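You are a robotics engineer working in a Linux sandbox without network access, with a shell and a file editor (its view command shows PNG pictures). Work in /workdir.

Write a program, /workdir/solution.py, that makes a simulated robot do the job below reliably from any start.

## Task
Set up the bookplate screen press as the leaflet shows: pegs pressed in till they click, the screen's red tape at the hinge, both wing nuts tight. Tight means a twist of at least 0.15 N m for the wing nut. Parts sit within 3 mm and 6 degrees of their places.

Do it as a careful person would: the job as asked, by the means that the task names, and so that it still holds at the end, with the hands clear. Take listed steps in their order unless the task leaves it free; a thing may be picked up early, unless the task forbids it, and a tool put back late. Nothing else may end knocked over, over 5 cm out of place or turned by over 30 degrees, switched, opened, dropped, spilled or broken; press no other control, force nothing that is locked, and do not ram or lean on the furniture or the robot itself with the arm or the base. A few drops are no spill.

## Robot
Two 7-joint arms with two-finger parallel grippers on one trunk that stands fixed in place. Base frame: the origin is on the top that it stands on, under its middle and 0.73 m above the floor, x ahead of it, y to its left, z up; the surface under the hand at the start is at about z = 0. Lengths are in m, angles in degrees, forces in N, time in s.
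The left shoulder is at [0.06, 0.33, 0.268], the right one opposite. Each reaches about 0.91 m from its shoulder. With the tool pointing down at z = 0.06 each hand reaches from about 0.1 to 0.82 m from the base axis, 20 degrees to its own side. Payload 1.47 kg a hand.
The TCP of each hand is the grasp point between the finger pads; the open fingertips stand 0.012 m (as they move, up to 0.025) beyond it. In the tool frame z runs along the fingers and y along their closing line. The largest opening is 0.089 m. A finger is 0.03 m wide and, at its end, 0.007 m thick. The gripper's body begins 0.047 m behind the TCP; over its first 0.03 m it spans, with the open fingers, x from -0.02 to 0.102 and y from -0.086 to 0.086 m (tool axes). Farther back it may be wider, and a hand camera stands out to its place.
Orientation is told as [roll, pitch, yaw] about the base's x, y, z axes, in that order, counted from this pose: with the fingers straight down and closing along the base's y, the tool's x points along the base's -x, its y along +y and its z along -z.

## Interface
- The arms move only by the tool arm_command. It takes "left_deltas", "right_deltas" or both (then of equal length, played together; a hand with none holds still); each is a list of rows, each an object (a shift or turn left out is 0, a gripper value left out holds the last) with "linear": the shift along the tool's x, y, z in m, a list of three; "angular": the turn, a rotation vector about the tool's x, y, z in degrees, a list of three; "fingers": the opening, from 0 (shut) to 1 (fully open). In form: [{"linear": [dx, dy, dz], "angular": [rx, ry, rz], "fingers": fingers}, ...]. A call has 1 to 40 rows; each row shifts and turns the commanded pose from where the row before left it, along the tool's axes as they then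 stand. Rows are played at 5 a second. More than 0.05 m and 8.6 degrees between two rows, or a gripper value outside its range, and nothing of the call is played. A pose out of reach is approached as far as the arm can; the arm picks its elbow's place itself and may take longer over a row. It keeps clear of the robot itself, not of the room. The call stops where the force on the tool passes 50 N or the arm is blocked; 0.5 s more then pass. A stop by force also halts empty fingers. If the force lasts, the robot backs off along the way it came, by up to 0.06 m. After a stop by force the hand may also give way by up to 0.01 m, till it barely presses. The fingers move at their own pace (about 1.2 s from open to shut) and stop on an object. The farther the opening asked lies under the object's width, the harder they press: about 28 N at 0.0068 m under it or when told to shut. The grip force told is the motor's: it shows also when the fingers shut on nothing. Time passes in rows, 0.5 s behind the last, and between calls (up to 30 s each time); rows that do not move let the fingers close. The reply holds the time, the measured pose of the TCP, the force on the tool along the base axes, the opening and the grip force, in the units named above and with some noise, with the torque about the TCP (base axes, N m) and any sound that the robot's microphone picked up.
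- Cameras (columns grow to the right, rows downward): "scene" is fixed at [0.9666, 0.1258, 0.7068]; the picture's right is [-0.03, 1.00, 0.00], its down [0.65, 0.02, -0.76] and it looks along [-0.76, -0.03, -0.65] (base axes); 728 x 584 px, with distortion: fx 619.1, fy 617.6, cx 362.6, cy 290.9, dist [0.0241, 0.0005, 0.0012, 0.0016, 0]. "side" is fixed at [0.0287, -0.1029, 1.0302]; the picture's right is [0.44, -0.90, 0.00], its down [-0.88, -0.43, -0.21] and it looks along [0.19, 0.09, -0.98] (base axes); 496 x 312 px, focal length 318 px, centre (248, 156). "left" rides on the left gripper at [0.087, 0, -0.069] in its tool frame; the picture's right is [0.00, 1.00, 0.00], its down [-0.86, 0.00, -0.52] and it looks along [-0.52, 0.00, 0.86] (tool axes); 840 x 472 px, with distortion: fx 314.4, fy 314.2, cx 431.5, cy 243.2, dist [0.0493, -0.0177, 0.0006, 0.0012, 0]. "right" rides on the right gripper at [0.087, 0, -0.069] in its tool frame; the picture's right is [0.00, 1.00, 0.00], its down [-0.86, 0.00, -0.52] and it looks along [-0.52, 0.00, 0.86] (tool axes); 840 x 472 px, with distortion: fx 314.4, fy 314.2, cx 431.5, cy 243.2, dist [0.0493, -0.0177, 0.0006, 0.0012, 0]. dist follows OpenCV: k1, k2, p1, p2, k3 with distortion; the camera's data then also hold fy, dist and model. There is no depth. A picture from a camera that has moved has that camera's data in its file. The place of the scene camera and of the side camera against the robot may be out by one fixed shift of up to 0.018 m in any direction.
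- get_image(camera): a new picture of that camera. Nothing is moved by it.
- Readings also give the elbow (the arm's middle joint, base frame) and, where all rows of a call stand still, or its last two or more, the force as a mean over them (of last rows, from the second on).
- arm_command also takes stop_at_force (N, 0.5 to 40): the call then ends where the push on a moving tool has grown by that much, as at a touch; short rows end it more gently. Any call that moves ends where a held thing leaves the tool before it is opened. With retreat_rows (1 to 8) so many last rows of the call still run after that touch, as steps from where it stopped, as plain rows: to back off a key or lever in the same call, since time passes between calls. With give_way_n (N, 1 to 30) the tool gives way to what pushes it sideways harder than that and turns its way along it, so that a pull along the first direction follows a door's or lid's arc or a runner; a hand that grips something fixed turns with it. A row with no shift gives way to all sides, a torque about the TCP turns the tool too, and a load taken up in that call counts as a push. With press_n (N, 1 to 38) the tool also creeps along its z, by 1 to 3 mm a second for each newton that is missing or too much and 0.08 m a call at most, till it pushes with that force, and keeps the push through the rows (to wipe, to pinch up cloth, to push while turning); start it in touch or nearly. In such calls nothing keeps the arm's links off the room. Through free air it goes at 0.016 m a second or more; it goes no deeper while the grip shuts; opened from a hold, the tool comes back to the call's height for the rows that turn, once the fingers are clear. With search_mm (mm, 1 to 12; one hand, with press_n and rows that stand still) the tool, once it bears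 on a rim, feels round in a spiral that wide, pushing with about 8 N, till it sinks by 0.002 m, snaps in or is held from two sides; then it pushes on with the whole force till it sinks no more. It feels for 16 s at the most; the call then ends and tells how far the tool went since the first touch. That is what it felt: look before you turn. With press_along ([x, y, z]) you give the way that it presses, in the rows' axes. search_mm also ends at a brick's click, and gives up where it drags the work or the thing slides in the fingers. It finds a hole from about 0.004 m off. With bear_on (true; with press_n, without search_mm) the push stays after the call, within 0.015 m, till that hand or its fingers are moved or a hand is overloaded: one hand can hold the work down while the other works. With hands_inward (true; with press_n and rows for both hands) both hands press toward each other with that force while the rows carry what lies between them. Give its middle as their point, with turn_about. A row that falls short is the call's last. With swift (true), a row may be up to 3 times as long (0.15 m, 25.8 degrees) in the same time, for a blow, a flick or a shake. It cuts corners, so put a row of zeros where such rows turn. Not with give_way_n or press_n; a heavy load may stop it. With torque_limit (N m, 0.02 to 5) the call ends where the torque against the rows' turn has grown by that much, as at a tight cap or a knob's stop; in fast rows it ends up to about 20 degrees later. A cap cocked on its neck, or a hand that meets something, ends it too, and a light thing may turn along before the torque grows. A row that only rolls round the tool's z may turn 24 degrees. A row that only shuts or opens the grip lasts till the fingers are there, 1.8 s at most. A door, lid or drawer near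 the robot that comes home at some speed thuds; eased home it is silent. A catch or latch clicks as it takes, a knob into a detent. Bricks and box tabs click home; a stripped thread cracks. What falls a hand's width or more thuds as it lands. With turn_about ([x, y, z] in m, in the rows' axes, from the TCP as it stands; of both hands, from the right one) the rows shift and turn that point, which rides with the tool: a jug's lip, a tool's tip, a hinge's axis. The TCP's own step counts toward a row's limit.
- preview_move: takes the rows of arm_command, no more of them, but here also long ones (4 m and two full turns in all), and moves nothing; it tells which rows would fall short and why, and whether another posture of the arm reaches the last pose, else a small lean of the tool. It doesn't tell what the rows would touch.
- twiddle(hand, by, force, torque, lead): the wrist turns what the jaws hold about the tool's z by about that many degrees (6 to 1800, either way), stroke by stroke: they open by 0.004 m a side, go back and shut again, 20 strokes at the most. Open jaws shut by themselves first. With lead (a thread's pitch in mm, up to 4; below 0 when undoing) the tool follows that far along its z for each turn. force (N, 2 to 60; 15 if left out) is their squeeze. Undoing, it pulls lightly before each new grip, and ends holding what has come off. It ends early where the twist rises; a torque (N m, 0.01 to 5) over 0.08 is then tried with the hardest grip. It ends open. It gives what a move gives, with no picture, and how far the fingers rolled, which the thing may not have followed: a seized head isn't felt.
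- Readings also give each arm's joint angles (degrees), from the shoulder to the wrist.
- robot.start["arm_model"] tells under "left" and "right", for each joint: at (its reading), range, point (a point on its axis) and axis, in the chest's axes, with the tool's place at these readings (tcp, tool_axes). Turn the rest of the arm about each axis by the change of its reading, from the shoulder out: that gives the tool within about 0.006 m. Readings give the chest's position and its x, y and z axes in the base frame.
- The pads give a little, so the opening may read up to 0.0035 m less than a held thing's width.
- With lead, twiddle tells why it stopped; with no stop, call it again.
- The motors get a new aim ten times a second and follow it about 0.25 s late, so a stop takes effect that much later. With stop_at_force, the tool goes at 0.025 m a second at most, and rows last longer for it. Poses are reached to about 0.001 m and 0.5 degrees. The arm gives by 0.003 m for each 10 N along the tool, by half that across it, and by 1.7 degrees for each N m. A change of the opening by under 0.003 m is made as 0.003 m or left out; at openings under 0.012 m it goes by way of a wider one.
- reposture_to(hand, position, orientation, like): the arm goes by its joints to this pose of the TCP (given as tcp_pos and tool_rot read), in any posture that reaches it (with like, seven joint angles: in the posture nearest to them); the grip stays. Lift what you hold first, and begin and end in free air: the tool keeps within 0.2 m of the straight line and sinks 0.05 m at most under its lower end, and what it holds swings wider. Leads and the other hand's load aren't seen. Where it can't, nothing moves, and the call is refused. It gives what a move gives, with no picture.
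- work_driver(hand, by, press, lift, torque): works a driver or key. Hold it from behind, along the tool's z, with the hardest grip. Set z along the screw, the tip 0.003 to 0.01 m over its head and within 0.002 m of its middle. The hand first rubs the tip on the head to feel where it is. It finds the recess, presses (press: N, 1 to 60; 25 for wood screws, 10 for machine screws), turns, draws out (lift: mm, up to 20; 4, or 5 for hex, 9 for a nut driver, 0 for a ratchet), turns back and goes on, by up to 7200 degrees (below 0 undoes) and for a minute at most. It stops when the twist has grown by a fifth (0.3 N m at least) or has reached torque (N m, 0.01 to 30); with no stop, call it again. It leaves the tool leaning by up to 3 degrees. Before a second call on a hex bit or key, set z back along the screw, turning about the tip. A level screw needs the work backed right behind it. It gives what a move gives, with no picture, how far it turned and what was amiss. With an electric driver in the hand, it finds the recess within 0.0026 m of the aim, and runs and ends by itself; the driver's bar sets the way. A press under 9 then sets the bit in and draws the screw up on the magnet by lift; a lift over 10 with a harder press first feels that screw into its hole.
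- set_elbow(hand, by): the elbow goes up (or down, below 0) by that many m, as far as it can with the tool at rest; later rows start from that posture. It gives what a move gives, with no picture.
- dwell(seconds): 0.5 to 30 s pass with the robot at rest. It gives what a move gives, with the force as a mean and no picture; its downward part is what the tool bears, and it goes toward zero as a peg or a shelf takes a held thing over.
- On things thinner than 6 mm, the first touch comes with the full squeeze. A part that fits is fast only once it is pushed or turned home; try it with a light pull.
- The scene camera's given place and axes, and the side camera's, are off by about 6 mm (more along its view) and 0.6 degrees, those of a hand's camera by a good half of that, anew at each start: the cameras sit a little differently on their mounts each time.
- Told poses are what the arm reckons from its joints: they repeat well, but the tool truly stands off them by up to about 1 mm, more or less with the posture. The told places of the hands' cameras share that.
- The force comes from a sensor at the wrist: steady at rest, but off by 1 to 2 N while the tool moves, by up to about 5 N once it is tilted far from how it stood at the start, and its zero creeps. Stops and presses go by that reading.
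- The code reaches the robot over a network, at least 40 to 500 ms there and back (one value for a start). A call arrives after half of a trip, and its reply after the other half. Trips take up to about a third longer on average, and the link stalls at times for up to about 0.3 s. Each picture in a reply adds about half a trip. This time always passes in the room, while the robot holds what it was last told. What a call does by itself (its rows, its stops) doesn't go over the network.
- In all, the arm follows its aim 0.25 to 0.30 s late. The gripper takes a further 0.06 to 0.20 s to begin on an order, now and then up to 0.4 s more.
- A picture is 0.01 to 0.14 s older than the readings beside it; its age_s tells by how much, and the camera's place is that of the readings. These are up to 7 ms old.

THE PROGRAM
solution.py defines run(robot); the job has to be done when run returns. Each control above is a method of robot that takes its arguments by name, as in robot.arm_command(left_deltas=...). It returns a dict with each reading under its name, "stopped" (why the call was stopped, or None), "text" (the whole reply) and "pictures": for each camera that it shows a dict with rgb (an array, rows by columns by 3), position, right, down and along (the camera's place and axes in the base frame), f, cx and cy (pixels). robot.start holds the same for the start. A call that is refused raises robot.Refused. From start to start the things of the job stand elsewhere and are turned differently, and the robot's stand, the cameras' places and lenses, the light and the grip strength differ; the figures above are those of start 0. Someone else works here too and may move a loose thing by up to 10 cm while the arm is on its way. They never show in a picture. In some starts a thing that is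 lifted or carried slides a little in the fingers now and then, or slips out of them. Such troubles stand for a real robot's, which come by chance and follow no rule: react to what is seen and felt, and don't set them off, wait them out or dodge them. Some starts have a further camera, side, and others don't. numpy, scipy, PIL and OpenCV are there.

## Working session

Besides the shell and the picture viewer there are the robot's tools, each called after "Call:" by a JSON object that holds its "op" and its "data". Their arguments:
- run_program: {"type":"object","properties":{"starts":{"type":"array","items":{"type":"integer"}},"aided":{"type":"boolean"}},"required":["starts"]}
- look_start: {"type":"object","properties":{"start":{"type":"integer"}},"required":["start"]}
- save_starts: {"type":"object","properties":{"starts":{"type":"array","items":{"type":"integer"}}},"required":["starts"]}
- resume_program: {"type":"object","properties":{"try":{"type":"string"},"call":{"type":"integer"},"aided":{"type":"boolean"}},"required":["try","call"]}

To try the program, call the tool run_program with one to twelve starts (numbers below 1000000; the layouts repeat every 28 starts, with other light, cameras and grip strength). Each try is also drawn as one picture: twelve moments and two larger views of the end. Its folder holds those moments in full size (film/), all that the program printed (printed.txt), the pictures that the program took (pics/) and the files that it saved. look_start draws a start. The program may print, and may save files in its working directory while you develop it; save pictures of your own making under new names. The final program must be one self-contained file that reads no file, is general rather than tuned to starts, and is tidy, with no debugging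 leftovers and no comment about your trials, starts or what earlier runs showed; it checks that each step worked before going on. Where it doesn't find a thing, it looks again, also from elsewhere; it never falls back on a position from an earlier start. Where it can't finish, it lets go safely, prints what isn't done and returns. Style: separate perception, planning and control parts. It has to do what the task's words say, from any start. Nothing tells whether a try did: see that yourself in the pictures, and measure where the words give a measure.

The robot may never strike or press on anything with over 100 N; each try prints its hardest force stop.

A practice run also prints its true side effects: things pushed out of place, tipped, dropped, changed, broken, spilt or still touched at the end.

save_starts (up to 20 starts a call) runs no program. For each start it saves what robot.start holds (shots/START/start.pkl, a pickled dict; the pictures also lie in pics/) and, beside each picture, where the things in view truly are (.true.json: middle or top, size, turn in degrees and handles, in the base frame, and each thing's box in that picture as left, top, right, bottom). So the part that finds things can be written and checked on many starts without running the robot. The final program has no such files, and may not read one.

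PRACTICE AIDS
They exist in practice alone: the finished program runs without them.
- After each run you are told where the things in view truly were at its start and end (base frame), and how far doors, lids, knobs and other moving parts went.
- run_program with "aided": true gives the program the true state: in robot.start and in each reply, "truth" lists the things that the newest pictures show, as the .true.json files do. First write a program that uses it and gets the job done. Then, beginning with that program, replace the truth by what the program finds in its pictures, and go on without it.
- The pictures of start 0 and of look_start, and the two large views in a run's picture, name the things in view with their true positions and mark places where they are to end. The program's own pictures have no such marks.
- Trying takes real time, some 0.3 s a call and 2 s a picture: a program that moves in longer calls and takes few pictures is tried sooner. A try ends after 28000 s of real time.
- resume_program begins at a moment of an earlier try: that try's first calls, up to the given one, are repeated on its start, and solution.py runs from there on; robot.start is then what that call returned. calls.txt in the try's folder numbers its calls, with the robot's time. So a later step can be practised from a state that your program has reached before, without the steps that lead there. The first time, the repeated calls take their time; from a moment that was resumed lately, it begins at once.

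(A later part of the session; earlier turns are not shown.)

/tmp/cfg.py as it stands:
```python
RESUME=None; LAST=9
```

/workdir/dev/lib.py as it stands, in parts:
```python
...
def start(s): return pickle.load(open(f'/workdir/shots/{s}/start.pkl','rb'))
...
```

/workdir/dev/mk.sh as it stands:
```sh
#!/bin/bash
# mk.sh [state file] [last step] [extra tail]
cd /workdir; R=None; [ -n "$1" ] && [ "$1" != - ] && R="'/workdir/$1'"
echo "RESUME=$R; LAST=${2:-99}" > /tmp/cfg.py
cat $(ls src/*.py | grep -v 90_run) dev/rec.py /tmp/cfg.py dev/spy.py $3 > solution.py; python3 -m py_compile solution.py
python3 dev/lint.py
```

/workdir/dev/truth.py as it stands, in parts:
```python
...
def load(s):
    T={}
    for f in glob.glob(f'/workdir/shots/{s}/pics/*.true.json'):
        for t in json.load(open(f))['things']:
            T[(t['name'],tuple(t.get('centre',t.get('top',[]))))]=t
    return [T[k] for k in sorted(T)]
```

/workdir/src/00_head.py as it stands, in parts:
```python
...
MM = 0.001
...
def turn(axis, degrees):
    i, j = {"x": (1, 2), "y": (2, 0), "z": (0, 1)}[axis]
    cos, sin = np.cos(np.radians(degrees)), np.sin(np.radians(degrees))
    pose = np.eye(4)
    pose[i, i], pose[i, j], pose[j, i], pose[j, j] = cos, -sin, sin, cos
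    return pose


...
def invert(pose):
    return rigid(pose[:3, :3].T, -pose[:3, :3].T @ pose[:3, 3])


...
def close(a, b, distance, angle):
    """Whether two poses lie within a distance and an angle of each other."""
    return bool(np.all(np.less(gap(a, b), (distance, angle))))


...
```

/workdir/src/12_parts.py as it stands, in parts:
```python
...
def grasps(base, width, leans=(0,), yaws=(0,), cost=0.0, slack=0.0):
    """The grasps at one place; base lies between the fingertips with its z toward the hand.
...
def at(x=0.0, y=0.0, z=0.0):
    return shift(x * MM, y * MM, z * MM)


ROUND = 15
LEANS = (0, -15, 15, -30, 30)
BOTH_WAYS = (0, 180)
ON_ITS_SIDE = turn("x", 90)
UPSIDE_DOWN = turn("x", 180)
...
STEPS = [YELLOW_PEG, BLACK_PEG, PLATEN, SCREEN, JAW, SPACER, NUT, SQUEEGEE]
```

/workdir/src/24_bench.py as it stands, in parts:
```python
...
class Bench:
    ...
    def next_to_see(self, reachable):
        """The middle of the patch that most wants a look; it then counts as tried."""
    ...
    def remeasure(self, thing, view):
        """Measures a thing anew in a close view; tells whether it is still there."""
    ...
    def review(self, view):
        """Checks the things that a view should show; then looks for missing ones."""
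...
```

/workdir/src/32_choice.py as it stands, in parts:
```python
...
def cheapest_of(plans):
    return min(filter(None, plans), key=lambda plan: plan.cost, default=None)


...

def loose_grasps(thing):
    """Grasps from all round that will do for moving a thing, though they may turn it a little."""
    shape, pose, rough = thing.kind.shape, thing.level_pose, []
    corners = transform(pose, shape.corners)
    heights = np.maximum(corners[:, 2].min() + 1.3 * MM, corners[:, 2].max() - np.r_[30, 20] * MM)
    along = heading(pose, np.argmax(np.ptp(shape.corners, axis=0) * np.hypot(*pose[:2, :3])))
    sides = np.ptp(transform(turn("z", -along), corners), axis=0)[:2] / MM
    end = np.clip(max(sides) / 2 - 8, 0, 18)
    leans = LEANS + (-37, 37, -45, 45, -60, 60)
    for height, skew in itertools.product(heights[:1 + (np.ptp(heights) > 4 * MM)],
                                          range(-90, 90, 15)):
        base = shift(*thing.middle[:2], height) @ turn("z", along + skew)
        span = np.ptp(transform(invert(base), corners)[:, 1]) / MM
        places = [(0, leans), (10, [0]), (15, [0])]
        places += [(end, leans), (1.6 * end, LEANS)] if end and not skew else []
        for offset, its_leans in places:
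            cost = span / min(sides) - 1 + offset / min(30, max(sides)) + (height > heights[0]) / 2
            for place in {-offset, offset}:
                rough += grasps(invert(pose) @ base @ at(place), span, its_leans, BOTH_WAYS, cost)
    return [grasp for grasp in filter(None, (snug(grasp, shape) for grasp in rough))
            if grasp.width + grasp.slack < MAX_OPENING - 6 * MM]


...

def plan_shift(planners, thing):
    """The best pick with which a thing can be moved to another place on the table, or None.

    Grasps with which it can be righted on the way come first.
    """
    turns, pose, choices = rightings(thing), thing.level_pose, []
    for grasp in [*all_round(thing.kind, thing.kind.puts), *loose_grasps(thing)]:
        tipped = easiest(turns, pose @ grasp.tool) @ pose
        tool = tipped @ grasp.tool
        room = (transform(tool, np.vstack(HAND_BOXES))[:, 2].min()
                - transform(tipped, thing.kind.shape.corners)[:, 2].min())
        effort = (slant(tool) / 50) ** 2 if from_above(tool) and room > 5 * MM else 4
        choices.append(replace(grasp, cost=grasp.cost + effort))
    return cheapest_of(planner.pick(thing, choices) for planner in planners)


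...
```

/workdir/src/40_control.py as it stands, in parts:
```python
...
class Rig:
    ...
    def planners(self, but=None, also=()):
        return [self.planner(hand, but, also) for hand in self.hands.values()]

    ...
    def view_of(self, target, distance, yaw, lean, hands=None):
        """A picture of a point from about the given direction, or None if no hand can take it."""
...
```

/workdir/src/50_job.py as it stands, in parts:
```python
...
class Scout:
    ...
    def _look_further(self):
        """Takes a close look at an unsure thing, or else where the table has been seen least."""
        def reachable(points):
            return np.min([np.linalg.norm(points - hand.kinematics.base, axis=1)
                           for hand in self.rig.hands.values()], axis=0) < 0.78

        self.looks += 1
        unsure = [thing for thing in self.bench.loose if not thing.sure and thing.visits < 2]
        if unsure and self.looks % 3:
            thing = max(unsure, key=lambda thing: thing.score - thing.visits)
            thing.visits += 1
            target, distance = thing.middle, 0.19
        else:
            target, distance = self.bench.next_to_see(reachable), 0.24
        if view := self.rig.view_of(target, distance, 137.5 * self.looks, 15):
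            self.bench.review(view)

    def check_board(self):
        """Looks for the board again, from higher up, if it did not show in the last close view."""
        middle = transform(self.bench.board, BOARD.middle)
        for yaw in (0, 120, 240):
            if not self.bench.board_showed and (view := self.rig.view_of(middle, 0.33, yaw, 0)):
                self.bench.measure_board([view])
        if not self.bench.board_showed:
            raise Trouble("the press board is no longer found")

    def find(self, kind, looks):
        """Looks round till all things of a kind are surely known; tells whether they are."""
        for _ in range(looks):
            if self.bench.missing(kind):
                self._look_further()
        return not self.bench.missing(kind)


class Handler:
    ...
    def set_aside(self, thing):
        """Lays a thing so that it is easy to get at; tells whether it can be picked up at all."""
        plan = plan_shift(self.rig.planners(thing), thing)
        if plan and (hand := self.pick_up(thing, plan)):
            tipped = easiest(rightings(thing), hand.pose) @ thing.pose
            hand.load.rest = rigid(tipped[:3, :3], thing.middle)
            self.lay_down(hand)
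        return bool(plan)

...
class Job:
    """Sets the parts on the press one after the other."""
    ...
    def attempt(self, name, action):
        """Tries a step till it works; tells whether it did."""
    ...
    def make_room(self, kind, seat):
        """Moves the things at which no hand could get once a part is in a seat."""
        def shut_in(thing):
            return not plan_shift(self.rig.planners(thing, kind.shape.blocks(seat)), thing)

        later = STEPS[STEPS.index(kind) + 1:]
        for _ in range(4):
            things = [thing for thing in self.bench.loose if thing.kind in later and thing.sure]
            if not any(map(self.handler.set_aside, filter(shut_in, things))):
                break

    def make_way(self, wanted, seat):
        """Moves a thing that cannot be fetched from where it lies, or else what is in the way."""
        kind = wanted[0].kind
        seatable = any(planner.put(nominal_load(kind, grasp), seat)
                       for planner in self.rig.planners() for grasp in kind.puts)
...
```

```bash
cd /workdir && export OMP_NUM_THREADS=1; python3 - <<'E'
p='src/32_choice.py'
s=open(p).read()
old=s[s.index("        places = [(0, leans), (10, [0]), (15, [0])]"):s.index("    return [grasp for grasp in filter(None, (snug")]
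new='''        places = [(0, leans), (10, [0]), (15, [0])]
        places += [(end, leans), (1.6 * end, LEANS)] if end and not skew else []
        for (offset, its_leans), cant in itertools.product(places, cants):
            cost = span / min(sides) - 1 + offset / min(30, max(sides)) + (height > heights[0]) / 2
            canted = at(z=(span / 2 + 9) * np.sin(np.radians(abs(cant)))) @ turn("x", cant)
            for place in {-offset, offset}:
                rough += grasps(invert(pose) @ base @ at(place) @ canted, span, its_leans, BOTH_WAYS, cost + abs(cant) / 8)
'''
s=s.replace(old,new).replace("def loose_grasps(thing):","def loose_grasps(thing, cants=(0, -16, 16)):")
open(p,'w').write(s)
E
python3 /tmp/b.py 2>&1 | grep -v "^#"; python3 dev/t_tight.py 8 14 7; python3 -c "
import pickle; print(pickle.load(open('shots/0/start.pkl','rb'))['arm_model']['left']['range'])"
```

```text
left 763
  0.0 s0.0 w16+12 sl47 hd35 [ 10.  -0.  -0. 160.  11.  67.  27.]
  0.0 s0.0 w17+6 sl47 hd50 [ -0.  -2.  -0. 162.  15.  66.  29.] b:jaw rest0 5
  0.0 s0.1 w17+6 sl47 hd-130 [  -0.   -2.   -0.  162.   16.   66. -151.]
  0.0 s0.1 w18+10 sl40 hd-148 [  14.   -9.   -0.  165.   10.   63. -148.]
  0.0 s0.1 w18+10 sl40 hd32 [ 14.  -9.  -0. 165.  10.  63.  32.]
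  0.0 s0.1 w20+5 sl40 hd-13 [ 40. -10.   0. 166.  -4.  64.  23.]
  0.0 s0.1 w29+3 sl40 hd-148 [  14.   -7.   -0.  166.   10.   61. -149.]
  0.0 s0.1 w29+3 sl40 hd32 [ 14.  -7.  -0. 166.  10.  61.  31.]
  0.0 s0.2 w16+12 sl47 hd-145 [  10.   -0.   -0.  160.   11.   67. -153.]
  0.0 s0.2 w17+7 sl40 hd-133 [   5.  -11.   -0.  167.   14.   62. -146.] b:keepl1 4
  0.0 s0.2 w17+7 sl40 hd47 [  5. -11.  -0. 167.  14.  62.  34.] b:keepl1 4
  0.0 s0.2 w18+12 sl40 hd-28 [ 49. -11.   0. 167.  -8.  63.  21.]
  0.0 s0.2 w23+8 sl40 hd-163 [  23.   -8.   -0.  164.    6.   63. -151.]
  0.0 s0.2 w24+7 sl47 hd-145 [  10.    1.   -0.  160.   12.   66. -153.]
right 1836
  0.0 s0.0 w16+12 sl47 hd35 [65. 61.  0. 60. 40. 87. 26.]
  0.0 s0.0 w18+10 sl40 hd32 [67. 53.  0. 73. 38. 75. 25.]
  0.0 s0.0 w20+5 sl40 hd-13 [ 73.  34.   0. 108.  68.  37.  37.]
  0.0 s0.0 w29+3 sl40 hd32 [67. 53.  0. 73. 38. 75. 25.]
  0.0 s0.0 w39+22 sl37 hd-40 [ 72.  38.   0. 101.  58.  41.  66.] b:press0 4
  0.0 s0.0 w40+19 sl60 hd140 [  64.   44.    0.  101.   82.   58. -139.] b:parkl1 5
  0.0 s0.2 w20+12 sl61 hd-149 [  60.   64.    0.   63.   52.   91. -152.] b:press22 6
  0.0 s0.3 w24+7 sl47 hd-145 [  65.   62.    0.   60.   40.   87. -154.]
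  0.0 s0.4 w21+7 sl61 hd-179 [  62.   44.    0.  101.   77.   63. -158.]
  0.0 s0.7 w33+8 sl61 hd166 [  66.   38.    0.  112.   96.   53. -164.] b:parkl1 5
  0.0 s0.3 w16+12 sl47 hd-145 [  65.   61.    0.   60.   40.   87. -154.] b:parkl1 4
  0.1 s0.0 w24+7 sl47 hd35 [65. 62.  0. 60. 40. 87. 26.] b:table 4
  0.5 s0.0 w31+7 sl34 hd-16 [ 76.  33.   0. 110.  63.  30.  43.] b:parkl1 4
  0.8 s0.0 w27+7 sl34 hd-1 [ 73.  35.   0. 105.  52.  42.  38.] f:parkl0 0 b:parkl1 6
14 jaw [157. 285.] l7 l5 l8 l8 l5 l8 l8 l7 | l8 l8 l8 l8 l7 l8 l9 l9 90s
7 jaw [147. 268.] l3 l3 l3 l2 l3 l3 l3 l3 | l6 l3 l3 l3 l3 l6 l3 l3 35s
[[-175.0, 175.0], [-116.0, 118.0], [-175.0, 175.0], [-3.0, 181.0], [-175.0, 175.0], [-95.0, 178.0], [-175.0, 175.0]]
```

```bash
cd /workdir && export OMP_NUM_THREADS=1; cp old/src_ctx13a/32_choice.py src/; cat dev/ed.py; python3 - <<'E'
def sub(p,a,b):
    s=open(p).read(); assert s.count(a)==1,(p,a,s.count(a)); open(p,'w').write(s.replace(a,b))
p='src/32_choice.py'
sub(p,'''def loose_grasps(thing):
    """Grasps from all round that will do for moving a thing, though they may turn it a little."""
''','''def loose_grasps(thing, cant):
    """Grasps from all round that will do for moving a thing, though they may turn it a little.

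    The cant is the slope of the line along which the fingers close.
    """
''')
sub(p,'''        places = [(0, leans), (10, [0]), (15, [0])]
''','''        base = base @ at(z=(span / 2 + 9) * abs(np.radians(cant))) @ turn("x", cant)
        places = [(0, leans), (10, [0]), (15, [0])]
''')
sub(p,"def plan_shift(planners, thing):","def plan_shift(planners, thing, cant=0):")
sub(p,"*loose_grasps(thing)]","*loose_grasps(thing, cant)]")
p='src/50_job.py'
sub(p,'''        plan = plan_shift(self.rig.planners(thing), thing)
        if plan and''','''        attempt = partial(plan_shift, self.rig.planners(thing), thing)
        plan = attempt() or cheapest_of(map(attempt, CANTS))
        if plan and''')
sub('src/12_parts.py','''LEANS = (0, -15, 15, -30, 30)
''','''LEANS = (0, -15, 15, -30, 30)
CANTS = (-16, 16)
''')
sub(p,'''        self.looks += 1
        unsure = [thing for thing in self.bench.loose if not thing.sure and thing.visits < 2]
        if unsure and self.looks % 3:
            thing = max(unsure, key=lambda thing: thing.score - thing.visits)
            thing.visits += 1
            target, distance = thing.middle, 0.19
        else:
            target, distance = self.bench.next_to_see(reachable), 0.24
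        if view := self.rig.view_of(target, distance, 137.5 * self.looks, 15):
            self.bench.review(view)
''','''        unsure = [thing for thing in self.bench.loose if not thing.sure and thing.visits < 2]
        if unsure and self.looks % 3 < 2:
            thing = max(unsure, key=lambda thing: thing.score - thing.visits)
            thing.visits += 1
            target, distance = thing.middle, 0.19
        else:
            target, distance = self.bench.next_to_see(reachable), 0.24
        if view := self._new_view(target, distance):
            self.bench.review(view)

    def _new_view(self, target, distance):
        """A picture of a point, each time from another side."""
        self.looks += 1
        return self.rig.view_of(target, distance, 137.5 * self.looks, 15)

    def examine(self, thing):
        """Measures a thing from close by; tells whether it is still there."""
        view = self._new_view(thing.middle, 0.17)
        return not view or self.bench.remeasure(thing, view)
''')
sub(p,'''        def shut_in(thing):
            return not plan_shift(self.rig.planners(thing, kind.shape.blocks(seat)), thing)

        later = STEPS[STEPS.index(kind) + 1:]
        for _ in range(4):
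            things = [thing for thing in self.bench.loose if thing.kind in later and thing.sure]
            if not any(map(self.handler.set_aside, filter(shut_in, things))):
                break
''','''        def shut_in(thing):
            return not plan_shift(self.rig.planners(thing, blocks), thing)

        later = STEPS[STEPS.index(kind) + 1:]
        blocks = [replace(block, radius=5 * MM) for block in kind.shape.blocks(seat)]
        for _ in range(6):
            things = [thing for thing in self.bench.loose if thing.kind in later and thing.sure]
            if not (thing := next(filter(shut_in, things), None)):
                break
            if self.scout.examine(thing):
                self.handler.set_aside(thing)
            self.scout.find(thing.kind, 3)
''')
E
python3 dev/lint.py -l; cat dev/spy.py | tail -70; cat dev/inject3.py | head -30
```

```text
def sub(path,*pairs):
    p='/workdir/'+path; s=open(p).read()
    for a,b in zip(pairs[::2],pairs[1::2]):
        assert s.count(a)==1,(path,s.count(a),a[:80]); s=s.replace(a,b)
    open(p,'w').write(s)

def cut(path,a,b,new):
    p='/workdir/'+path; s=open(p).read(); i=s.index(a); j=s.index(b,i) if b else len(s); open(p,'w').write(s[:i]+new+s[j:])
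undefined self in top
undefined points in top
undefined enters in top
undefined leaves in top
no attribute part.tolist 2150
class Pk(pickle.Pickler):
    def persistent_id(s,o): return ('K',o.name) if isinstance(o,Kind) else None
class Up(pickle.Unpickler):
    def persistent_load(s,p): return KINDS[p[1]]
    def find_class(s,m,n): return globals()[n] if n in('Thing','Block','Camera','Load') else super().find_class(m,n)
def plain(o): return {k:v for k,v in o.__dict__.items()}
def dump_state(job,robot,k):
    b=job.bench; B=lambda L:[(x.pose,x.half,x.radius) for x in L]; T=lambda L:[(t.kind.name,t.pose,t.score,t.floor) for t in L]
    st=dict(k=k,t=robot.last['t'],n=robot.n,board=b.board,table=b.table,leaflet=B(b.leaflet),seen=b.seen,loose=T(b.loose),fitted=T(b.fitted),
            hands={s:(h.camera.mount,h.camera.white,h.aim) for s,h in job.rig.hands.items()},start={a:robot.start[a] for a in('arm_model','chest axes','chest position')})
    pickle.dump(st,open(f'state{k}.pkl','wb'))
def load_state(job,st):
    b=job.bench; b.set_board(st['table']); b.board=st['board']; b.leaflet=[Block(*x) for x in st['leaflet']]; b.seen=st['seen']
    b.loose[:]=[Thing(KINDS[n],p,s,(),f) for n,p,s,f in st['loose']]; b.fitted[:]=[Thing(KINDS[n],p,s,(),f,min(KINDS[n].seats,key=lambda S:gap(S,p)[0]),True) for n,p,s,f in st['fitted']]
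    for s,h in job.rig.hands.items(): h.camera.mount,h.camera.white,h.aim=st['hands'][s]
def pz(T): return f"{T[:3,3]*1e3} h{heading(T):.1f} s{slant(T):.1f}"
def dz(a,b): l,r=difference(a,b); return f"{l*1e3}{r}"
def spy(robot):
    G=globals()
    def wrap(owner,name,post=None,pre=None):
        f=G[name] if owner is None else getattr(owner,name)
        def g(*a,**k):
            x=pre(*a,**k) if pre else None; t=time.process_time(); r=f(*a,**k)
            if post: robot.note(name,post(r,x,*a,**k),f'cpu{time.process_time()-t:.1f}')
            return r
        if owner is None: G[name]=g
        else: setattr(owner,name,g)
    def tr(kind,P):
        key={'jaw':'clamp','wing nut':'wing','yellow peg':'yellow','black peg':'black'}.get(kind.name,kind.name)
        c=[t for t in robot.truth or [] if key in t['name']]
        if not c: return ''
        t=min(c,key=lambda t:np.linalg.norm(np.array(t['centre'])-P)); return f"TRUE d{(P-t['centre'])*1e3} y{t.get('yaw')} t{t.get('tilt')}"
    wrap(None,'fit_load',lambda r,x,v,l,*a:f"{l.kind.name} v{len(v)} {a} {dz(l.pose,r)} {tr(l.kind,transform(v[-1].tool@r,l.kind.shape.middle))}")
    wrap(None,'fit_offered',lambda r,x,v,k,p:f"{dz(p,r)} {tr(k,transform(r,k.shape.middle))}")
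    wrap(Bench,'measure_board',lambda r,x,b,*a,**k:'NONE' if r is None else f"{dz(x,r)} {pz(r)} e{Fitter(BOARD,r,a[0],b.fitted_blocks()+b.loose_blocks()+list(a[1] if len(a)>1 else [])).judge(r).edge:.2f}",lambda b,*a,**k:b.board)
    wrap(Bench,'remeasure',lambda r,x,b,t,v:f"{t.kind.name} {r} {dz(x[0],t.pose)} sc{x[1]:.2f}>{t.score:.2f} {'roll%.0f'%t.roll if t.roll else ''} {tr(t.kind,t.middle)}",lambda b,t,v:(t.pose,t.score))
    wrap(Bench,'inspect',lambda r,x,b,p,v:f"{p.kind.name} {r} {dz(p.seat,p.pose)} {tr(p.kind,transform(b.board,p.middle))}")
    wrap(Hand,'wrench',lambda r,x,h,*a:f"{r} in {robot.n-x} calls, left {h.twist:.2f}",lambda *a:robot.n)
    def routed(r,x,R):
        if r is None: pickle.dump((R.ends,R.points,[(b.pose,b.half,b.radius) for b in R.for_links.blocks],R.kinematics.base),open(f'noway{robot.n}.pkl','wb'))
        return f"{r and len(r)} {R.end_rooms*1e3} {R.ends[1].round()}"
    wrap(Router,'route',routed)
    wrap(Bench,'forget',lambda r,x,b,t:f"{t.kind.name} {t.middle*1e3}")
    wrap(Bench,'discover',lambda r,x,b,v:' '.join(f"{t.kind.name}{(t.middle*1e3).round()}{t.score:.2f}" for t in b.loose if t not in x)+' missing:'+','.join(k.name for k in STEPS if b.missing(k)),lambda b,v:list(b.loose))
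    wrap(Handler,'pick_up',None,lambda s,t,p:robot.note('PICK',t.kind.name,t.middle*1e3,p.side,f'cost{p.cost:.1f} slant{slant(p.tool):.0f} open{p.opening*1e3:.0f} w{p.grasp.width*1e3:.0f}+{p.grasp.slack*1e3:.0f}'))
    wrap(Handler,'hand_over',None,lambda *a:robot.note('HANDOVER'))
    wrap(Handler,'lay_down',None,lambda *a:robot.note('LAYDOWN'))
    wrap(Hand,'lower',lambda r,x,h,g,l,*a,**k:f"limit{l} above{r*1e3:.1f} off{(h.pose-g)[:2,3]*1e3} F{h.force} click{int(h.clicked)}")
    if 'more_spies' in G: more_spies(robot,wrap,tr)
def run(robot):
    robot=Rec(robot); st=None; t0=time.time()
    if RESUME:
        st=pickle.load(open(RESUME,'rb')); robot.start={**robot.start,**st['start']}; robot.n=st['n']
    spy(robot); job=Job(robot); P=print
    globals()['print']=lambda *a:(P(*a),robot.note('PRINT',*a))
    try:
        if st: load_state(job,st)
        if st and isinstance(st['k'],str):
            st['k']=int(st['k'][:-1]); kind=KINDS[list(job.steps())[st['k']+1][0].rstrip(' 123')]; h=max(job.rig.hands.values(),key=lambda h:gap(h.pose,h.park)[0])
            job.bench.lose(kind,h.pose[:3,3]); job.recover()
        for k,(name,action) in enumerate(job.steps()):
            if st and k<=st['k']: continue
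            if k>LAST: break
            if name.startswith(globals().get('SKIP',())): dump_state(job,robot,k); continue
            robot.tag=name; robot.note('STEP',k,name); globals().update(JOB=job,KK=k)
            if not job.attempt(name,action): P('GAVE UP',name); break
            dump_state(job,robot,k); robot.note('STATE',k,'call',robot.n)
        job.finish()
    except BaseException: P(traceback.format_exc()[-700:])
    finally: robot.save(); P(f'real {time.time()-t0:.0f}s cpu {time.process_time():.0f}s')
# practice only: lets parts fall beside their seats and shifts the screen, to exercise the recovery code
DROPS={'jaw 1':1,'jaw 2':1}
SKIP=('yellow','platen','squeegee','wing nut 2')
def more_spies(robot,wrap,tr):
    if RESUME: return
    seed=int(robot.start['pictures']['left']['rgb'].sum())%100000; rng=np.random.default_rng(seed); hover=Setter._hover
    def new(s,h,seat):
        r=hover(s,h,seat)
        if DROPS.get(robot.tag,0):
            DROPS[robot.tag]-=1; a=rng.uniform(0,6.28); d=rng.uniform(4,12)*MM
            h.move(shift(d*np.cos(a),d*np.sin(a),rng.uniform(5,25)*MM)@h.aim@turn('x',rng.uniform(-5,5))@turn('z',rng.uniform(-10,10)))
            robot.note('INJECT',h.load.kind.name,h.pose[:3,3]*1e3); h.grip(h.opening+8*MM); h.grip(0); n=f"{KK-1}{'de'[DROPS[robot.tag]]}"
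            dump_state(JOB,robot,n); robot.note('STATE',n,'call',robot.n); h.check_load()
        return r
    Setter._hover=new
    realign=Setter.realign; todo=[1]
    def new2(s,part):
        if todo:
            todo.pop(); T=Thing(SCREEN,s.bench.board@part.seat)
            plan=cheapest_of(p.pick(T,SCREEN.puts,to_lift=False) for p in s.rig.planners(part))
            if plan:
                h=s._come_over(part,plan); hold=invert(T.pose)@plan.tool; h.take(s.bench.board@part.seat@hold,plan.grasp,'screen'); back=rng.uniform(2,9); yaw=rng.uniform(-1,1)*back/4
                h.advance(s.bench.board@part.seat@at(65-back)@turn('z',yaw)@at(-65)@hold); h.let_go(plan.opening); robot.note('INJECT screen',back,yaw)
        realign(s,part); robot.note('REALIGNED',(invert(part.seat)@part.pose)[:3,3]*1e3)
    Setter.realign=new2
```

```bash
cd /workdir && cat > dev/inject4.py <<'E'
# practice only: in every other start the jaw is left shut in, to exercise the canted grasps
SKIP=('yellow','platen')
def more_spies(robot,wrap,tr):
    if int(robot.start['pictures']['left']['rgb'].sum())%2: Job.make_room=lambda *a:None; print('no make_room')
E
dev/mk.sh - 9 dev/inject4.py | tail -1
```

```text
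no attribute part.tolist 2150
```

Call:
{"op": "run_program", "data": {"starts": [1022,1050,1078,1106,1134,1162,1190,1218], "aided": true}}

```text
start 1022: the program ran to its end; ended at 1296 s after 621 calls; force stops 0; side effects: none; picture: runs/053_start1022/film.png
truly, at the start (base frame, m): teal platen middle [0.359, 0.576, 0.006], turned -45.0 degrees; bookplate screen middle [0.395, 0.398, 0.01], turned -97.0 degrees; red clamp jaw middle [0.196, 0.495, 0.005], turned 85.0 degrees; white spacer middle [0.529, -0.162, 0.005], turned -17.0 degrees; red clamp jaw middle [0.157, 0.285, 0.005], turned 155.0 degrees; white spacer middle [0.411, -0.184, 0.005], turned -147.0 degrees; small squeegee middle [0.263, -0.191, 0.026], turned -81.0 degrees; yellow register peg middle [0.295, 0.013, 0.016], turned -92.0 degrees; yellow register peg middle [0.293, -0.031, 0.016], turned -92.0 degrees; yellow register peg middle [0.292, -0.075, 0.016], turned -92.0 degrees; black rest peg middle [0.159, 0.041, 0.008], turned 20.0 degrees; black rest peg middle [0.246, -0.051, 0.016], turned -92.0 degrees; wing nut middle [0.443, 0.017, 0.007], turned 3.0 degrees; wing nut middle [0.451, -0.093, 0.007], turned -161.0 degrees; leaflet middle [0.619, 0.199, 0.133], turned -92.0 degrees; hinge bar middle [0.427, 0.18, 0.034], turned to -0.0 degrees (shut 0.0, open 70.0)
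truly, at the end (base frame, m): teal platen middle [0.359, 0.576, 0.006], turned -45.0 degrees; bookplate screen middle [0.336, 0.18, 0.045], turned -90.0 degrees; red clamp jaw middle [0.42, 0.235, 0.048], turned -90.0 degrees; white spacer middle [0.529, -0.162, 0.005], turned -17.0 degrees; red clamp jaw middle [0.143, 0.283, 0.005], turned 137.0 degrees; white spacer middle [0.411, -0.184, 0.005], turned -147.0 degrees; small squeegee middle [0.263, -0.191, 0.026], turned -81.0 degrees; yellow register peg middle [0.295, 0.013, 0.016], turned -92.0 degrees; yellow register peg middle [0.293, -0.031, 0.016], turned -92.0 degrees; yellow register peg middle [0.292, -0.075, 0.016], turned -92.0 degrees; black rest peg middle [0.27, 0.112, 0.022], turned 103.0 degrees; black rest peg middle [0.27, 0.248, 0.023], turned -78.0 degrees; wing nut middle [0.443, 0.017, 0.007], turned 3.0 degrees; wing nut middle [0.451, -0.093, 0.007], turned -161.0 degrees; jaw rest middle [0.257, 0.4, 0.013], turned -90.0 degrees
truly, parts that move: hinge bar turns from 0 (shut) to 70 (open) degrees: -0 at the start, -0 to -0 on the way, -0 at the end
no make_room
The jaw slipped out of the fingers over its place.
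jaw 1: the jaw is not in its place
jaw 1: the left hand was stopped (left hand): the held thing left the tool; the commanded pose is now the measured one
jaw 1: the fingers did not close on the jaw
jaw 1: the fingers did not close on the jaw
The jaw slipped out of the fingers over its place.
jaw 1: the jaw is not in its place
jaw 1: no hand can bring the jaw from where it lies to its place
jaw 2: no hand can bring the jaw from where it lies to its place
jaw 2: no hand can bring the jaw from where it lies to its place
jaw 2: no hand can bring the jaw from where it lies to its place
jaw 2: no hand can bring the jaw from where it lies to its place
jaw 2: no hand can bring the jaw from where it lies to its place
jaw 2: no hand can bring the jaw from where it lies to its place
jaw 2: no hand can bring the jaw from where it lies to its place
jaw 2: no hand can bring the jaw from where it lies to its place
jaw 2: no hand can bring the jaw from where it lies to its place
jaw 2: no hand can bring the jaw from where it lies to its place
jaw 2: no hand can bring the jaw from where it lies to its place
jaw 2: no hand can bring the jaw from where it lies to its place
jaw 2: no hand can bring the jaw from where it lies to its place
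jaw 2: no hand can bring the jaw from where it lies to its place
jaw 2: no hand can bring the jaw from where it lies to its place
jaw 2: no hand can bring the jaw from where it lies to its place
GAVE UP jaw 2
real 1514s cpu 424s

start 1050: the program ran to its end; ended at 728 s after 412 calls; force stops 0; side effects: none; picture: runs/053_start1050/film.png
truly, at the start (base frame, m): teal platen middle [0.359, 0.576, 0.006], turned -45.0 degrees; bookplate screen middle [0.395, 0.398, 0.01], turned -97.0 degrees; red clamp jaw middle [0.196, 0.495, 0.005], turned 85.0 degrees; white spacer middle [0.529, -0.162, 0.005], turned -17.0 degrees; red clamp jaw middle [0.157, 0.285, 0.005], turned 155.0 degrees; white spacer middle [0.411, -0.184, 0.005], turned -147.0 degrees; small squeegee middle [0.263, -0.191, 0.026], turned -81.0 degrees; yellow register peg middle [0.295, 0.013, 0.016], turned -92.0 degrees; yellow register peg middle [0.293, -0.031, 0.016], turned -92.0 degrees; yellow register peg middle [0.292, -0.075, 0.016], turned -92.0 degrees; black rest peg middle [0.159, 0.041, 0.008], turned 20.0 degrees; black rest peg middle [0.246, -0.051, 0.016], turned -92.0 degrees; wing nut middle [0.443, 0.017, 0.007], turned 3.0 degrees; wing nut middle [0.451, -0.093, 0.007], turned -161.0 degrees; hinge bar middle [0.427, 0.18, 0.034], turned to -0.0 degrees (shut 0.0, open 70.0); screen press board middle [0.356, 0.17, 0.02], turned -90.0 degrees
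truly, at the end (base frame, m): teal platen middle [0.359, 0.576, 0.006], turned -45.0 degrees; bookplate screen middle [0.335, 0.18, 0.045], turned -90.0 degrees; red clamp jaw middle [0.419, 0.235, 0.048], turned -90.0 degrees; white spacer middle [0.529, -0.162, 0.005], turned -17.0 degrees; red clamp jaw middle [0.143, 0.284, 0.005], turned 138.0 degrees; white spacer middle [0.411, -0.184, 0.005], turned -147.0 degrees; small squeegee middle [0.263, -0.191, 0.026], turned -81.0 degrees; yellow register peg middle [0.295, 0.013, 0.016], turned -92.0 degrees; yellow register peg middle [0.293, -0.031, 0.016], turned -92.0 degrees; yellow register peg middle [0.292, -0.075, 0.016], turned -92.0 degrees; wing nut middle [0.443, 0.017, 0.007], turned 3.0 degrees; wing nut middle [0.451, -0.093, 0.007], turned -161.0 degrees; jaw rest middle [0.257, 0.4, 0.013], turned -90.0 degrees
truly, parts that move: hinge bar turns from 0 (shut) to 70 (open) degrees: -0 at the start, -0 to -0 on the way, -0 at the end
no make_room
jaw 2: the fingers did not close on the jaw
jaw 2: the fingers did not close on the jaw
jaw 2: no hand can bring the jaw from where it lies to its place
jaw 2: no hand can bring the jaw from where it lies to its place
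jaw 2: no hand can bring the jaw from where it lies to its place
jaw 2: no hand can bring the jaw from where it lies to its place
jaw 2: no hand can bring the jaw from where it lies to its place
jaw 2: no hand can bring the jaw from where it lies to its place
jaw 2: no hand can bring the jaw from where it lies to its place
jaw 2: no hand can bring the jaw from where it lies to its place
jaw 2: no hand can bring the jaw from where it lies to its place
jaw 2: no hand can bring the jaw from where it lies to its place
jaw 2: no hand can bring the jaw from where it lies to its place
jaw 2: no hand can bring the jaw from where it lies to its place
jaw 2: no hand can bring the jaw from where it lies to its place
jaw 2: no hand can bring the jaw from where it lies to its place
GAVE UP jaw 2
real 843s cpu 176s

start 1078: the program ran to its end; ended at 491 s after 393 calls; force stops 0; side effects: none; picture: runs/053_start1078/film.png
truly, at the start (base frame, m): teal platen middle [0.359, 0.576, 0.006], turned -45.0 degrees; bookplate screen middle [0.395, 0.399, 0.01], turned -97.0 degrees; red clamp jaw middle [0.196, 0.495, 0.005], turned 85.0 degrees; white spacer middle [0.529, -0.162, 0.005], turned -17.0 degrees; red clamp jaw middle [0.156, 0.285, 0.005], turned 155.0 degrees; white spacer middle [0.411, -0.184, 0.005], turned -147.0 degrees; small squeegee middle [0.263, -0.191, 0.026], turned -81.0 degrees; yellow register peg middle [0.295, 0.013, 0.016], turned -92.0 degrees; yellow register peg middle [0.293, -0.031, 0.016], turned -92.0 degrees; yellow register peg middle [0.292, -0.075, 0.016], turned -92.0 degrees; black rest peg middle [0.159, 0.041, 0.008], turned 20.0 degrees; black rest peg middle [0.246, -0.051, 0.016], turned -92.0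 degrees; wing nut middle [0.443, 0.017, 0.007], turned 3.0 degrees; wing nut middle [0.451, -0.093, 0.007], turned -161.0 degrees; leaflet middle [0.619, 0.199, 0.133], turned -92.0 degrees; hinge bar middle [0.427, 0.18, 0.034], turned to -0.0 degrees (shut 0.0, open 70.0)
truly, at the end (base frame, m): teal platen middle [0.359, 0.576, 0.006], turned -45.0 degrees; bookplate screen middle [0.335, 0.181, 0.045], turned -90.0 degrees; red clamp jaw middle [0.419, 0.235, 0.048], turned -90.0 degrees; white spacer middle [0.529, -0.162, 0.005], turned -17.0 degrees; red clamp jaw middle [0.419, 0.126, 0.048], turned -91.0 degrees; white spacer middle [0.411, -0.184, 0.005], turned -147.0 degrees; small squeegee middle [0.263, -0.191, 0.026], turned -81.0 degrees; yellow register peg middle [0.295, 0.013, 0.016], turned -92.0 degrees; yellow register peg middle [0.293, -0.031, 0.016], turned -92.0 degrees; yellow register peg middle [0.292, -0.075, 0.016], turned -92.0 degrees; black rest peg middle [0.27, 0.112, 0.022], turned 127.0 degrees; black rest peg middle [0.27, 0.248, 0.023], turned -78.0 degrees; wing nut middle [0.443, 0.017, 0.007], turned 3.0 degrees; wing nut middle [0.451, -0.093, 0.007], turned -161.0 degrees; jaw rest middle [0.257, 0.4, 0.013], turned -90.0 degrees
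truly, parts that move: hinge bar turns from 0 (shut) to 70 (open) degrees: -0 at the start, -0 to -0 on the way, -0 at the end
no make_room
real 566s cpu 53s

start 1106: the program ran to its end; ended at 588 s after 396 calls; force stops 0; side effects: none; picture: runs/053_start1106/film.png
truly, at the start (base frame, m): teal platen middle [0.359, 0.576, 0.006], turned -45.0 degrees; bookplate screen middle [0.395, 0.398, 0.01], turned -97.0 degrees; red clamp jaw middle [0.196, 0.495, 0.005], turned 85.0 degrees; white spacer middle [0.529, -0.162, 0.005], turned -17.0 degrees; red clamp jaw middle [0.157, 0.285, 0.005], turned 155.0 degrees; white spacer middle [0.411, -0.184, 0.005], turned -147.0 degrees; small squeegee middle [0.263, -0.191, 0.026], turned -81.0 degrees; yellow register peg middle [0.295, 0.013, 0.016], turned -92.0 degrees; yellow register peg middle [0.293, -0.031, 0.016], turned -92.0 degrees; yellow register peg middle [0.292, -0.075, 0.016], turned -92.0 degrees; black rest peg middle [0.159, 0.041, 0.008], turned 20.0 degrees; black rest peg middle [0.246, -0.051, 0.016], turned -92.0 degrees; wing nut middle [0.443, 0.017, 0.007], turned 3.0 degrees; wing nut middle [0.451, -0.093, 0.007], turned -161.0 degrees; hinge bar middle [0.427, 0.18, 0.034], turned to -0.0 degrees (shut 0.0, open 70.0); screen press board middle [0.356, 0.17, 0.02], turned -90.0 degrees
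truly, at the end (base frame, m): teal platen middle [0.359, 0.576, 0.006], turned -45.0 degrees; bookplate screen middle [0.336, 0.181, 0.045], turned -90.0 degrees; red clamp jaw middle [0.42, 0.125, 0.048], turned -90.0 degrees; white spacer middle [0.529, -0.162, 0.005], turned -17.0 degrees; red clamp jaw middle [0.419, 0.234, 0.048], turned -90.0 degrees; white spacer middle [0.411, -0.184, 0.005], turned -147.0 degrees; small squeegee middle [0.263, -0.191, 0.026], turned -81.0 degrees; yellow register peg middle [0.295, 0.013, 0.016], turned -92.0 degrees; yellow register peg middle [0.293, -0.031, 0.016], turned -92.0 degrees; yellow register peg middle [0.292, -0.075, 0.016], turned -92.0 degrees; wing nut middle [0.443, 0.017, 0.007], turned 3.0 degrees; wing nut middle [0.451, -0.093, 0.007], turned -161.0 degrees; jaw rest middle [0.257, 0.4, 0.013], turned -90.0 degrees
truly, parts that move: hinge bar turns from 0 (shut) to 70 (open) degrees: -0 at the start, -0 to -0 on the way, -0 at the end
real 649s cpu 62s

start 1134: the program ran to its end; ended at 690 s after 472 calls; force stops 0; side effects: none; picture: runs/053_start1134/film.png
truly, at the start (base frame, m): teal platen middle [0.359, 0.576, 0.006], turned -45.0 degrees; bookplate screen middle [0.395, 0.398, 0.01], turned -97.0 degrees; red clamp jaw middle [0.196, 0.495, 0.005], turned 85.0 degrees; white spacer middle [0.529, -0.162, 0.005], turned -17.0 degrees; red clamp jaw middle [0.157, 0.285, 0.005], turned 155.0 degrees; white spacer middle [0.411, -0.184, 0.005], turned -147.0 degrees; small squeegee middle [0.263, -0.191, 0.026], turned -81.0 degrees; yellow register peg middle [0.295, 0.013, 0.016], turned -92.0 degrees; yellow register peg middle [0.293, -0.031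, 0.016], turned -92.0 degrees; yellow register peg middle [0.292, -0.075, 0.016], turned -92.0 degrees; black rest peg middle [0.159, 0.041, 0.008], turned 20.0 degrees; black rest peg middle [0.246, -0.051, 0.016], turned -92.0 degrees; wing nut middle [0.443, 0.017, 0.007], turned 3.0 degrees; wing nut middle [0.451, -0.093, 0.007], turned -161.0 degrees; hinge bar middle [0.427, 0.18, 0.034], turned to -0.0 degrees (shut 0.0, open 70.0); screen press board middle [0.356, 0.17, 0.02], turned -90.0 degrees
truly, at the end (base frame, m): teal platen middle [0.359, 0.576, 0.006], turned -45.0 degrees; bookplate screen middle [0.335, 0.18, 0.044], turned -90.0 degrees; red clamp jaw middle [0.42, 0.235, 0.048], turned -90.0 degrees; white spacer middle [0.529, -0.162, 0.005], turned -17.0 degrees; red clamp jaw middle [0.42, 0.125, 0.048], turned -90.0 degrees; white spacer middle [0.411, -0.184, 0.005], turned -147.0 degrees; small squeegee middle [0.263, -0.191, 0.026], turned -81.0 degrees; yellow register peg middle [0.295, 0.013, 0.016], turned -92.0 degrees; yellow register peg middle [0.293, -0.031, 0.016], turned -92.0 degrees; yellow register peg middle [0.292, -0.075, 0.016], turned -92.0 degrees; black rest peg middle [0.27, 0.112, 0.022], turned 107.0 degrees; black rest peg middle [0.27, 0.248, 0.022], turned -95.0 degrees; wing nut middle [0.443, 0.017, 0.007], turned 3.0 degrees; wing nut middle [0.451, -0.093, 0.007], turned -161.0 degrees; jaw rest middle [0.257, 0.4, 0.013], turned -90.0 degrees
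truly, parts that move: hinge bar turns from 0 (shut) to 70 (open) degrees: -0 at the start, -0 to -0 on the way, -0 at the end
no make_room
jaw 2: the fingers did not close on the jaw
jaw 2: the jaw is caught on something
jaw 2: the jaw is caught on something
jaw 2: the jaw is caught on something
jaw 2: the right hand was stopped in row 1 (right hand): the held thing left the tool; the commanded pose is now the measured one
real 752s cpu 113s

start 1162: the program ran to its end; ended at 583 s after 395 calls; force stops 0; side effects: none; picture: runs/053_start1162/film.png
truly, at the start (base frame, m): teal platen middle [0.359, 0.576, 0.006], turned -45.0 degrees; bookplate screen middle [0.395, 0.399, 0.01], turned -97.0 degrees; red clamp jaw middle [0.196, 0.495, 0.005], turned 85.0 degrees; white spacer middle [0.529, -0.162, 0.005], turned -17.0 degrees; red clamp jaw middle [0.156, 0.285, 0.005], turned 155.0 degrees; white spacer middle [0.411, -0.184, 0.005], turned -147.0 degrees; small squeegee middle [0.263, -0.191, 0.026], turned -81.0 degrees; yellow register peg middle [0.295, 0.013, 0.016], turned -92.0 degrees; yellow register peg middle [0.293, -0.031, 0.016], turned -92.0 degrees; yellow register peg middle [0.292, -0.075, 0.016], turned -92.0 degrees; black rest peg middle [0.159, 0.041, 0.008], turned 20.0 degrees; black rest peg middle [0.246, -0.051, 0.016], turned -92.0 degrees; wing nut middle [0.443, 0.017, 0.007], turned 3.0 degrees; wing nut middle [0.451, -0.093, 0.007], turned -161.0 degrees; peg rack middle [0.284, -0.055, 0.011], turned -92.0 degrees; hinge bar middle [0.427, 0.18, 0.034], turned to -0.0 degrees (shut 0.0, open 70.0)
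truly, at the end (base frame, m): teal platen middle [0.359, 0.576, 0.006], turned -45.0 degrees; bookplate screen middle [0.336, 0.181, 0.045], turned -90.0 degrees; red clamp jaw middle [0.42, 0.235, 0.048], turned -90.0 degrees; white spacer middle [0.529, -0.162, 0.005], turned -17.0 degrees; red clamp jaw middle [0.419, 0.125, 0.048], turned -90.0 degrees; white spacer middle [0.411, -0.184, 0.005], turned -147.0 degrees; small squeegee middle [0.263, -0.191, 0.026], turned -81.0 degrees; yellow register peg middle [0.295, 0.013, 0.016], turned -92.0 degrees; yellow register peg middle [0.293, -0.031, 0.016], turned -92.0 degrees; yellow register peg middle [0.292, -0.075, 0.016], turned -92.0 degrees; black rest peg middle [0.27, 0.112, 0.023], turned 104.0 degrees; black rest peg middle [0.27, 0.248, 0.022], turned -69.0 degrees; wing nut middle [0.443, 0.017, 0.007], turned 3.0 degrees; wing nut middle [0.451, -0.093, 0.007], turned -161.0 degrees; jaw rest middle [0.257, 0.4, 0.013], turned -90.0 degrees
truly, parts that move: hinge bar turns from 0 (shut) to 70 (open) degrees: -0 at the start, -0 to -0 on the way, -0 at the end
real 645s cpu 57s

start 1190: the program ran to its end; ended at 545 s after 400 calls; force stops 0; side effects: none; picture: runs/053_start1190/film.png
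truly, at the start (base frame, m): teal platen middle [0.359, 0.576, 0.006], turned -45.0 degrees; bookplate screen middle [0.395, 0.398, 0.01], turned -97.0 degrees; red clamp jaw middle [0.196, 0.495, 0.005], turned 85.0 degrees; white spacer middle [0.529, -0.162, 0.005], turned -17.0 degrees; red clamp jaw middle [0.157, 0.285, 0.005], turned 155.0 degrees; white spacer middle [0.411, -0.184, 0.005], turned -147.0 degrees; small squeegee middle [0.263, -0.191, 0.026], turned -81.0 degrees; yellow register peg middle [0.295, 0.013, 0.016], turned -92.0 degrees; yellow register peg middle [0.293, -0.031, 0.016], turned -92.0 degrees; yellow register peg middle [0.292, -0.075, 0.016], turned -92.0 degrees; black rest peg middle [0.159, 0.041, 0.008], turned 20.0 degrees; black rest peg middle [0.246, -0.051, 0.016], turned -92.0 degrees; wing nut middle [0.443, 0.017, 0.007], turned 3.0 degrees; wing nut middle [0.451, -0.093, 0.007], turned -161.0 degrees; hinge bar middle [0.427, 0.18, 0.034], turned to -0.0 degrees (shut 0.0, open 70.0); screen press board middle [0.356, 0.17, 0.02], turned -90.0 degrees
truly, at the end (base frame, m): teal platen middle [0.359, 0.576, 0.006], turned -45.0 degrees; bookplate screen middle [0.335, 0.18, 0.045], turned -90.0 degrees; red clamp jaw middle [0.42, 0.125, 0.048], turned -90.0 degrees; white spacer middle [0.529, -0.162, 0.005], turned -17.0 degrees; red clamp jaw middle [0.419, 0.234, 0.048], turned -90.0 degrees; white spacer middle [0.411, -0.184, 0.005], turned -147.0 degrees; small squeegee middle [0.263, -0.191, 0.026], turned -81.0 degrees; yellow register peg middle [0.295, 0.013, 0.016], turned -92.0 degrees; yellow register peg middle [0.293, -0.031, 0.016], turned -92.0 degrees; yellow register peg middle [0.292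, -0.075, 0.016], turned -92.0 degrees; black rest peg middle [0.27, 0.248, 0.023], turned -93.0 degrees; wing nut middle [0.443, 0.017, 0.007], turned 3.0 degrees; wing nut middle [0.451, -0.093, 0.007], turned -161.0 degrees; jaw rest middle [0.257, 0.4, 0.013], turned -90.0 degrees
truly, parts that move: hinge bar turns from 0 (shut) to 70 (open) degrees: -0 at the start, -0 to -0 on the way, -0 at the end
real 627s cpu 72s

start 1218: the program ran to its end; ended at 912 s after 531 calls; force stops 0; side effects: none; picture: runs/053_start1218/film.png
truly, at the start (base frame, m): teal platen middle [0.359, 0.576, 0.006], turned -45.0 degrees; bookplate screen middle [0.395, 0.398, 0.01], turned -97.0 degrees; red clamp jaw middle [0.196, 0.495, 0.005], turned 85.0 degrees; white spacer middle [0.529, -0.162, 0.005], turned -17.0 degrees; red clamp jaw middle [0.157, 0.285, 0.005], turned 155.0 degrees; white spacer middle [0.411, -0.184, 0.005], turned -147.0 degrees; small squeegee middle [0.263, -0.191, 0.026], turned -81.0 degrees; yellow register peg middle [0.295, 0.013, 0.016], turned -92.0 degrees; yellow register peg middle [0.293, -0.031, 0.016], turned -92.0 degrees; yellow register peg middle [0.292, -0.075, 0.016], turned -92.0 degrees; black rest peg middle [0.159, 0.041, 0.008], turned 20.0 degrees; black rest peg middle [0.246, -0.051, 0.016], turned -92.0 degrees; wing nut middle [0.443, 0.017, 0.007], turned 3.0 degrees; wing nut middle [0.451, -0.093, 0.007], turned -161.0 degrees; hinge bar middle [0.427, 0.18, 0.034], turned to -0.0 degrees (shut 0.0, open 70.0); screen press board middle [0.356, 0.17, 0.02], turned -90.0 degrees
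truly, at the end (base frame, m): teal platen middle [0.359, 0.576, 0.006], turned -45.0 degrees; bookplate screen middle [0.336, 0.18, 0.045], turned -90.0 degrees; red clamp jaw middle [0.42, 0.235, 0.048], turned -90.0 degrees; white spacer middle [0.529, -0.162, 0.005], turned -17.0 degrees; red clamp jaw middle [0.142, 0.283, 0.005], turned 141.0 degrees; white spacer middle [0.411, -0.184, 0.005], turned -147.0 degrees; small squeegee middle [0.263, -0.191, 0.026], turned -81.0 degrees; yellow register peg middle [0.295, 0.013, 0.016], turned -92.0 degrees; yellow register peg middle [0.293, -0.031, 0.016], turned -92.0 degrees; yellow register peg middle [0.292, -0.075, 0.016], turned -92.0 degrees; black rest peg middle [0.27, 0.112, 0.022], turned 117.0 degrees; black rest peg middle [0.27, 0.248, 0.023], turned 3.0 degrees; wing nut middle [0.443, 0.017, 0.007], turned 3.0 degrees; wing nut middle [0.451, -0.093, 0.007], turned -161.0 degrees; jaw rest middle [0.257, 0.4, 0.013], turned -90.0 degrees
truly, parts that move: hinge bar turns from 0 (shut) to 70 (open) degrees: -0 at the start, -0 to -0 on the way, -0 at the end
no make_room
black peg 1: the black peg slipped out of the fingers
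jaw 2: the fingers did not close on the jaw
jaw 2: the fingers did not close on the jaw
jaw 2: no hand can bring the jaw from where it lies to its place
jaw 2: no hand can bring the jaw from where it lies to its place
jaw 2: no hand can bring the jaw from where it lies to its place
jaw 2: no hand can bring the jaw from where it lies to its place
jaw 2: no hand can bring the jaw from where it lies to its place
jaw 2: no hand can bring the jaw from where it lies to its place
jaw 2: no hand can bring the jaw from where it lies to its place
jaw 2: no hand can bring the jaw from where it lies to its place
jaw 2: the left hand did not reach its goal
jaw 2: no hand can bring the jaw from where it lies to its place
jaw 2: no hand can bring the jaw from where it lies to its place
jaw 2: no hand can bring the jaw from where it lies to its place
jaw 2: no hand can bring the jaw from where it lies to its place
jaw 2: no hand can bring the jaw from where it lies to its place
GAVE UP jaw 2
real 973s cpu 166s
```

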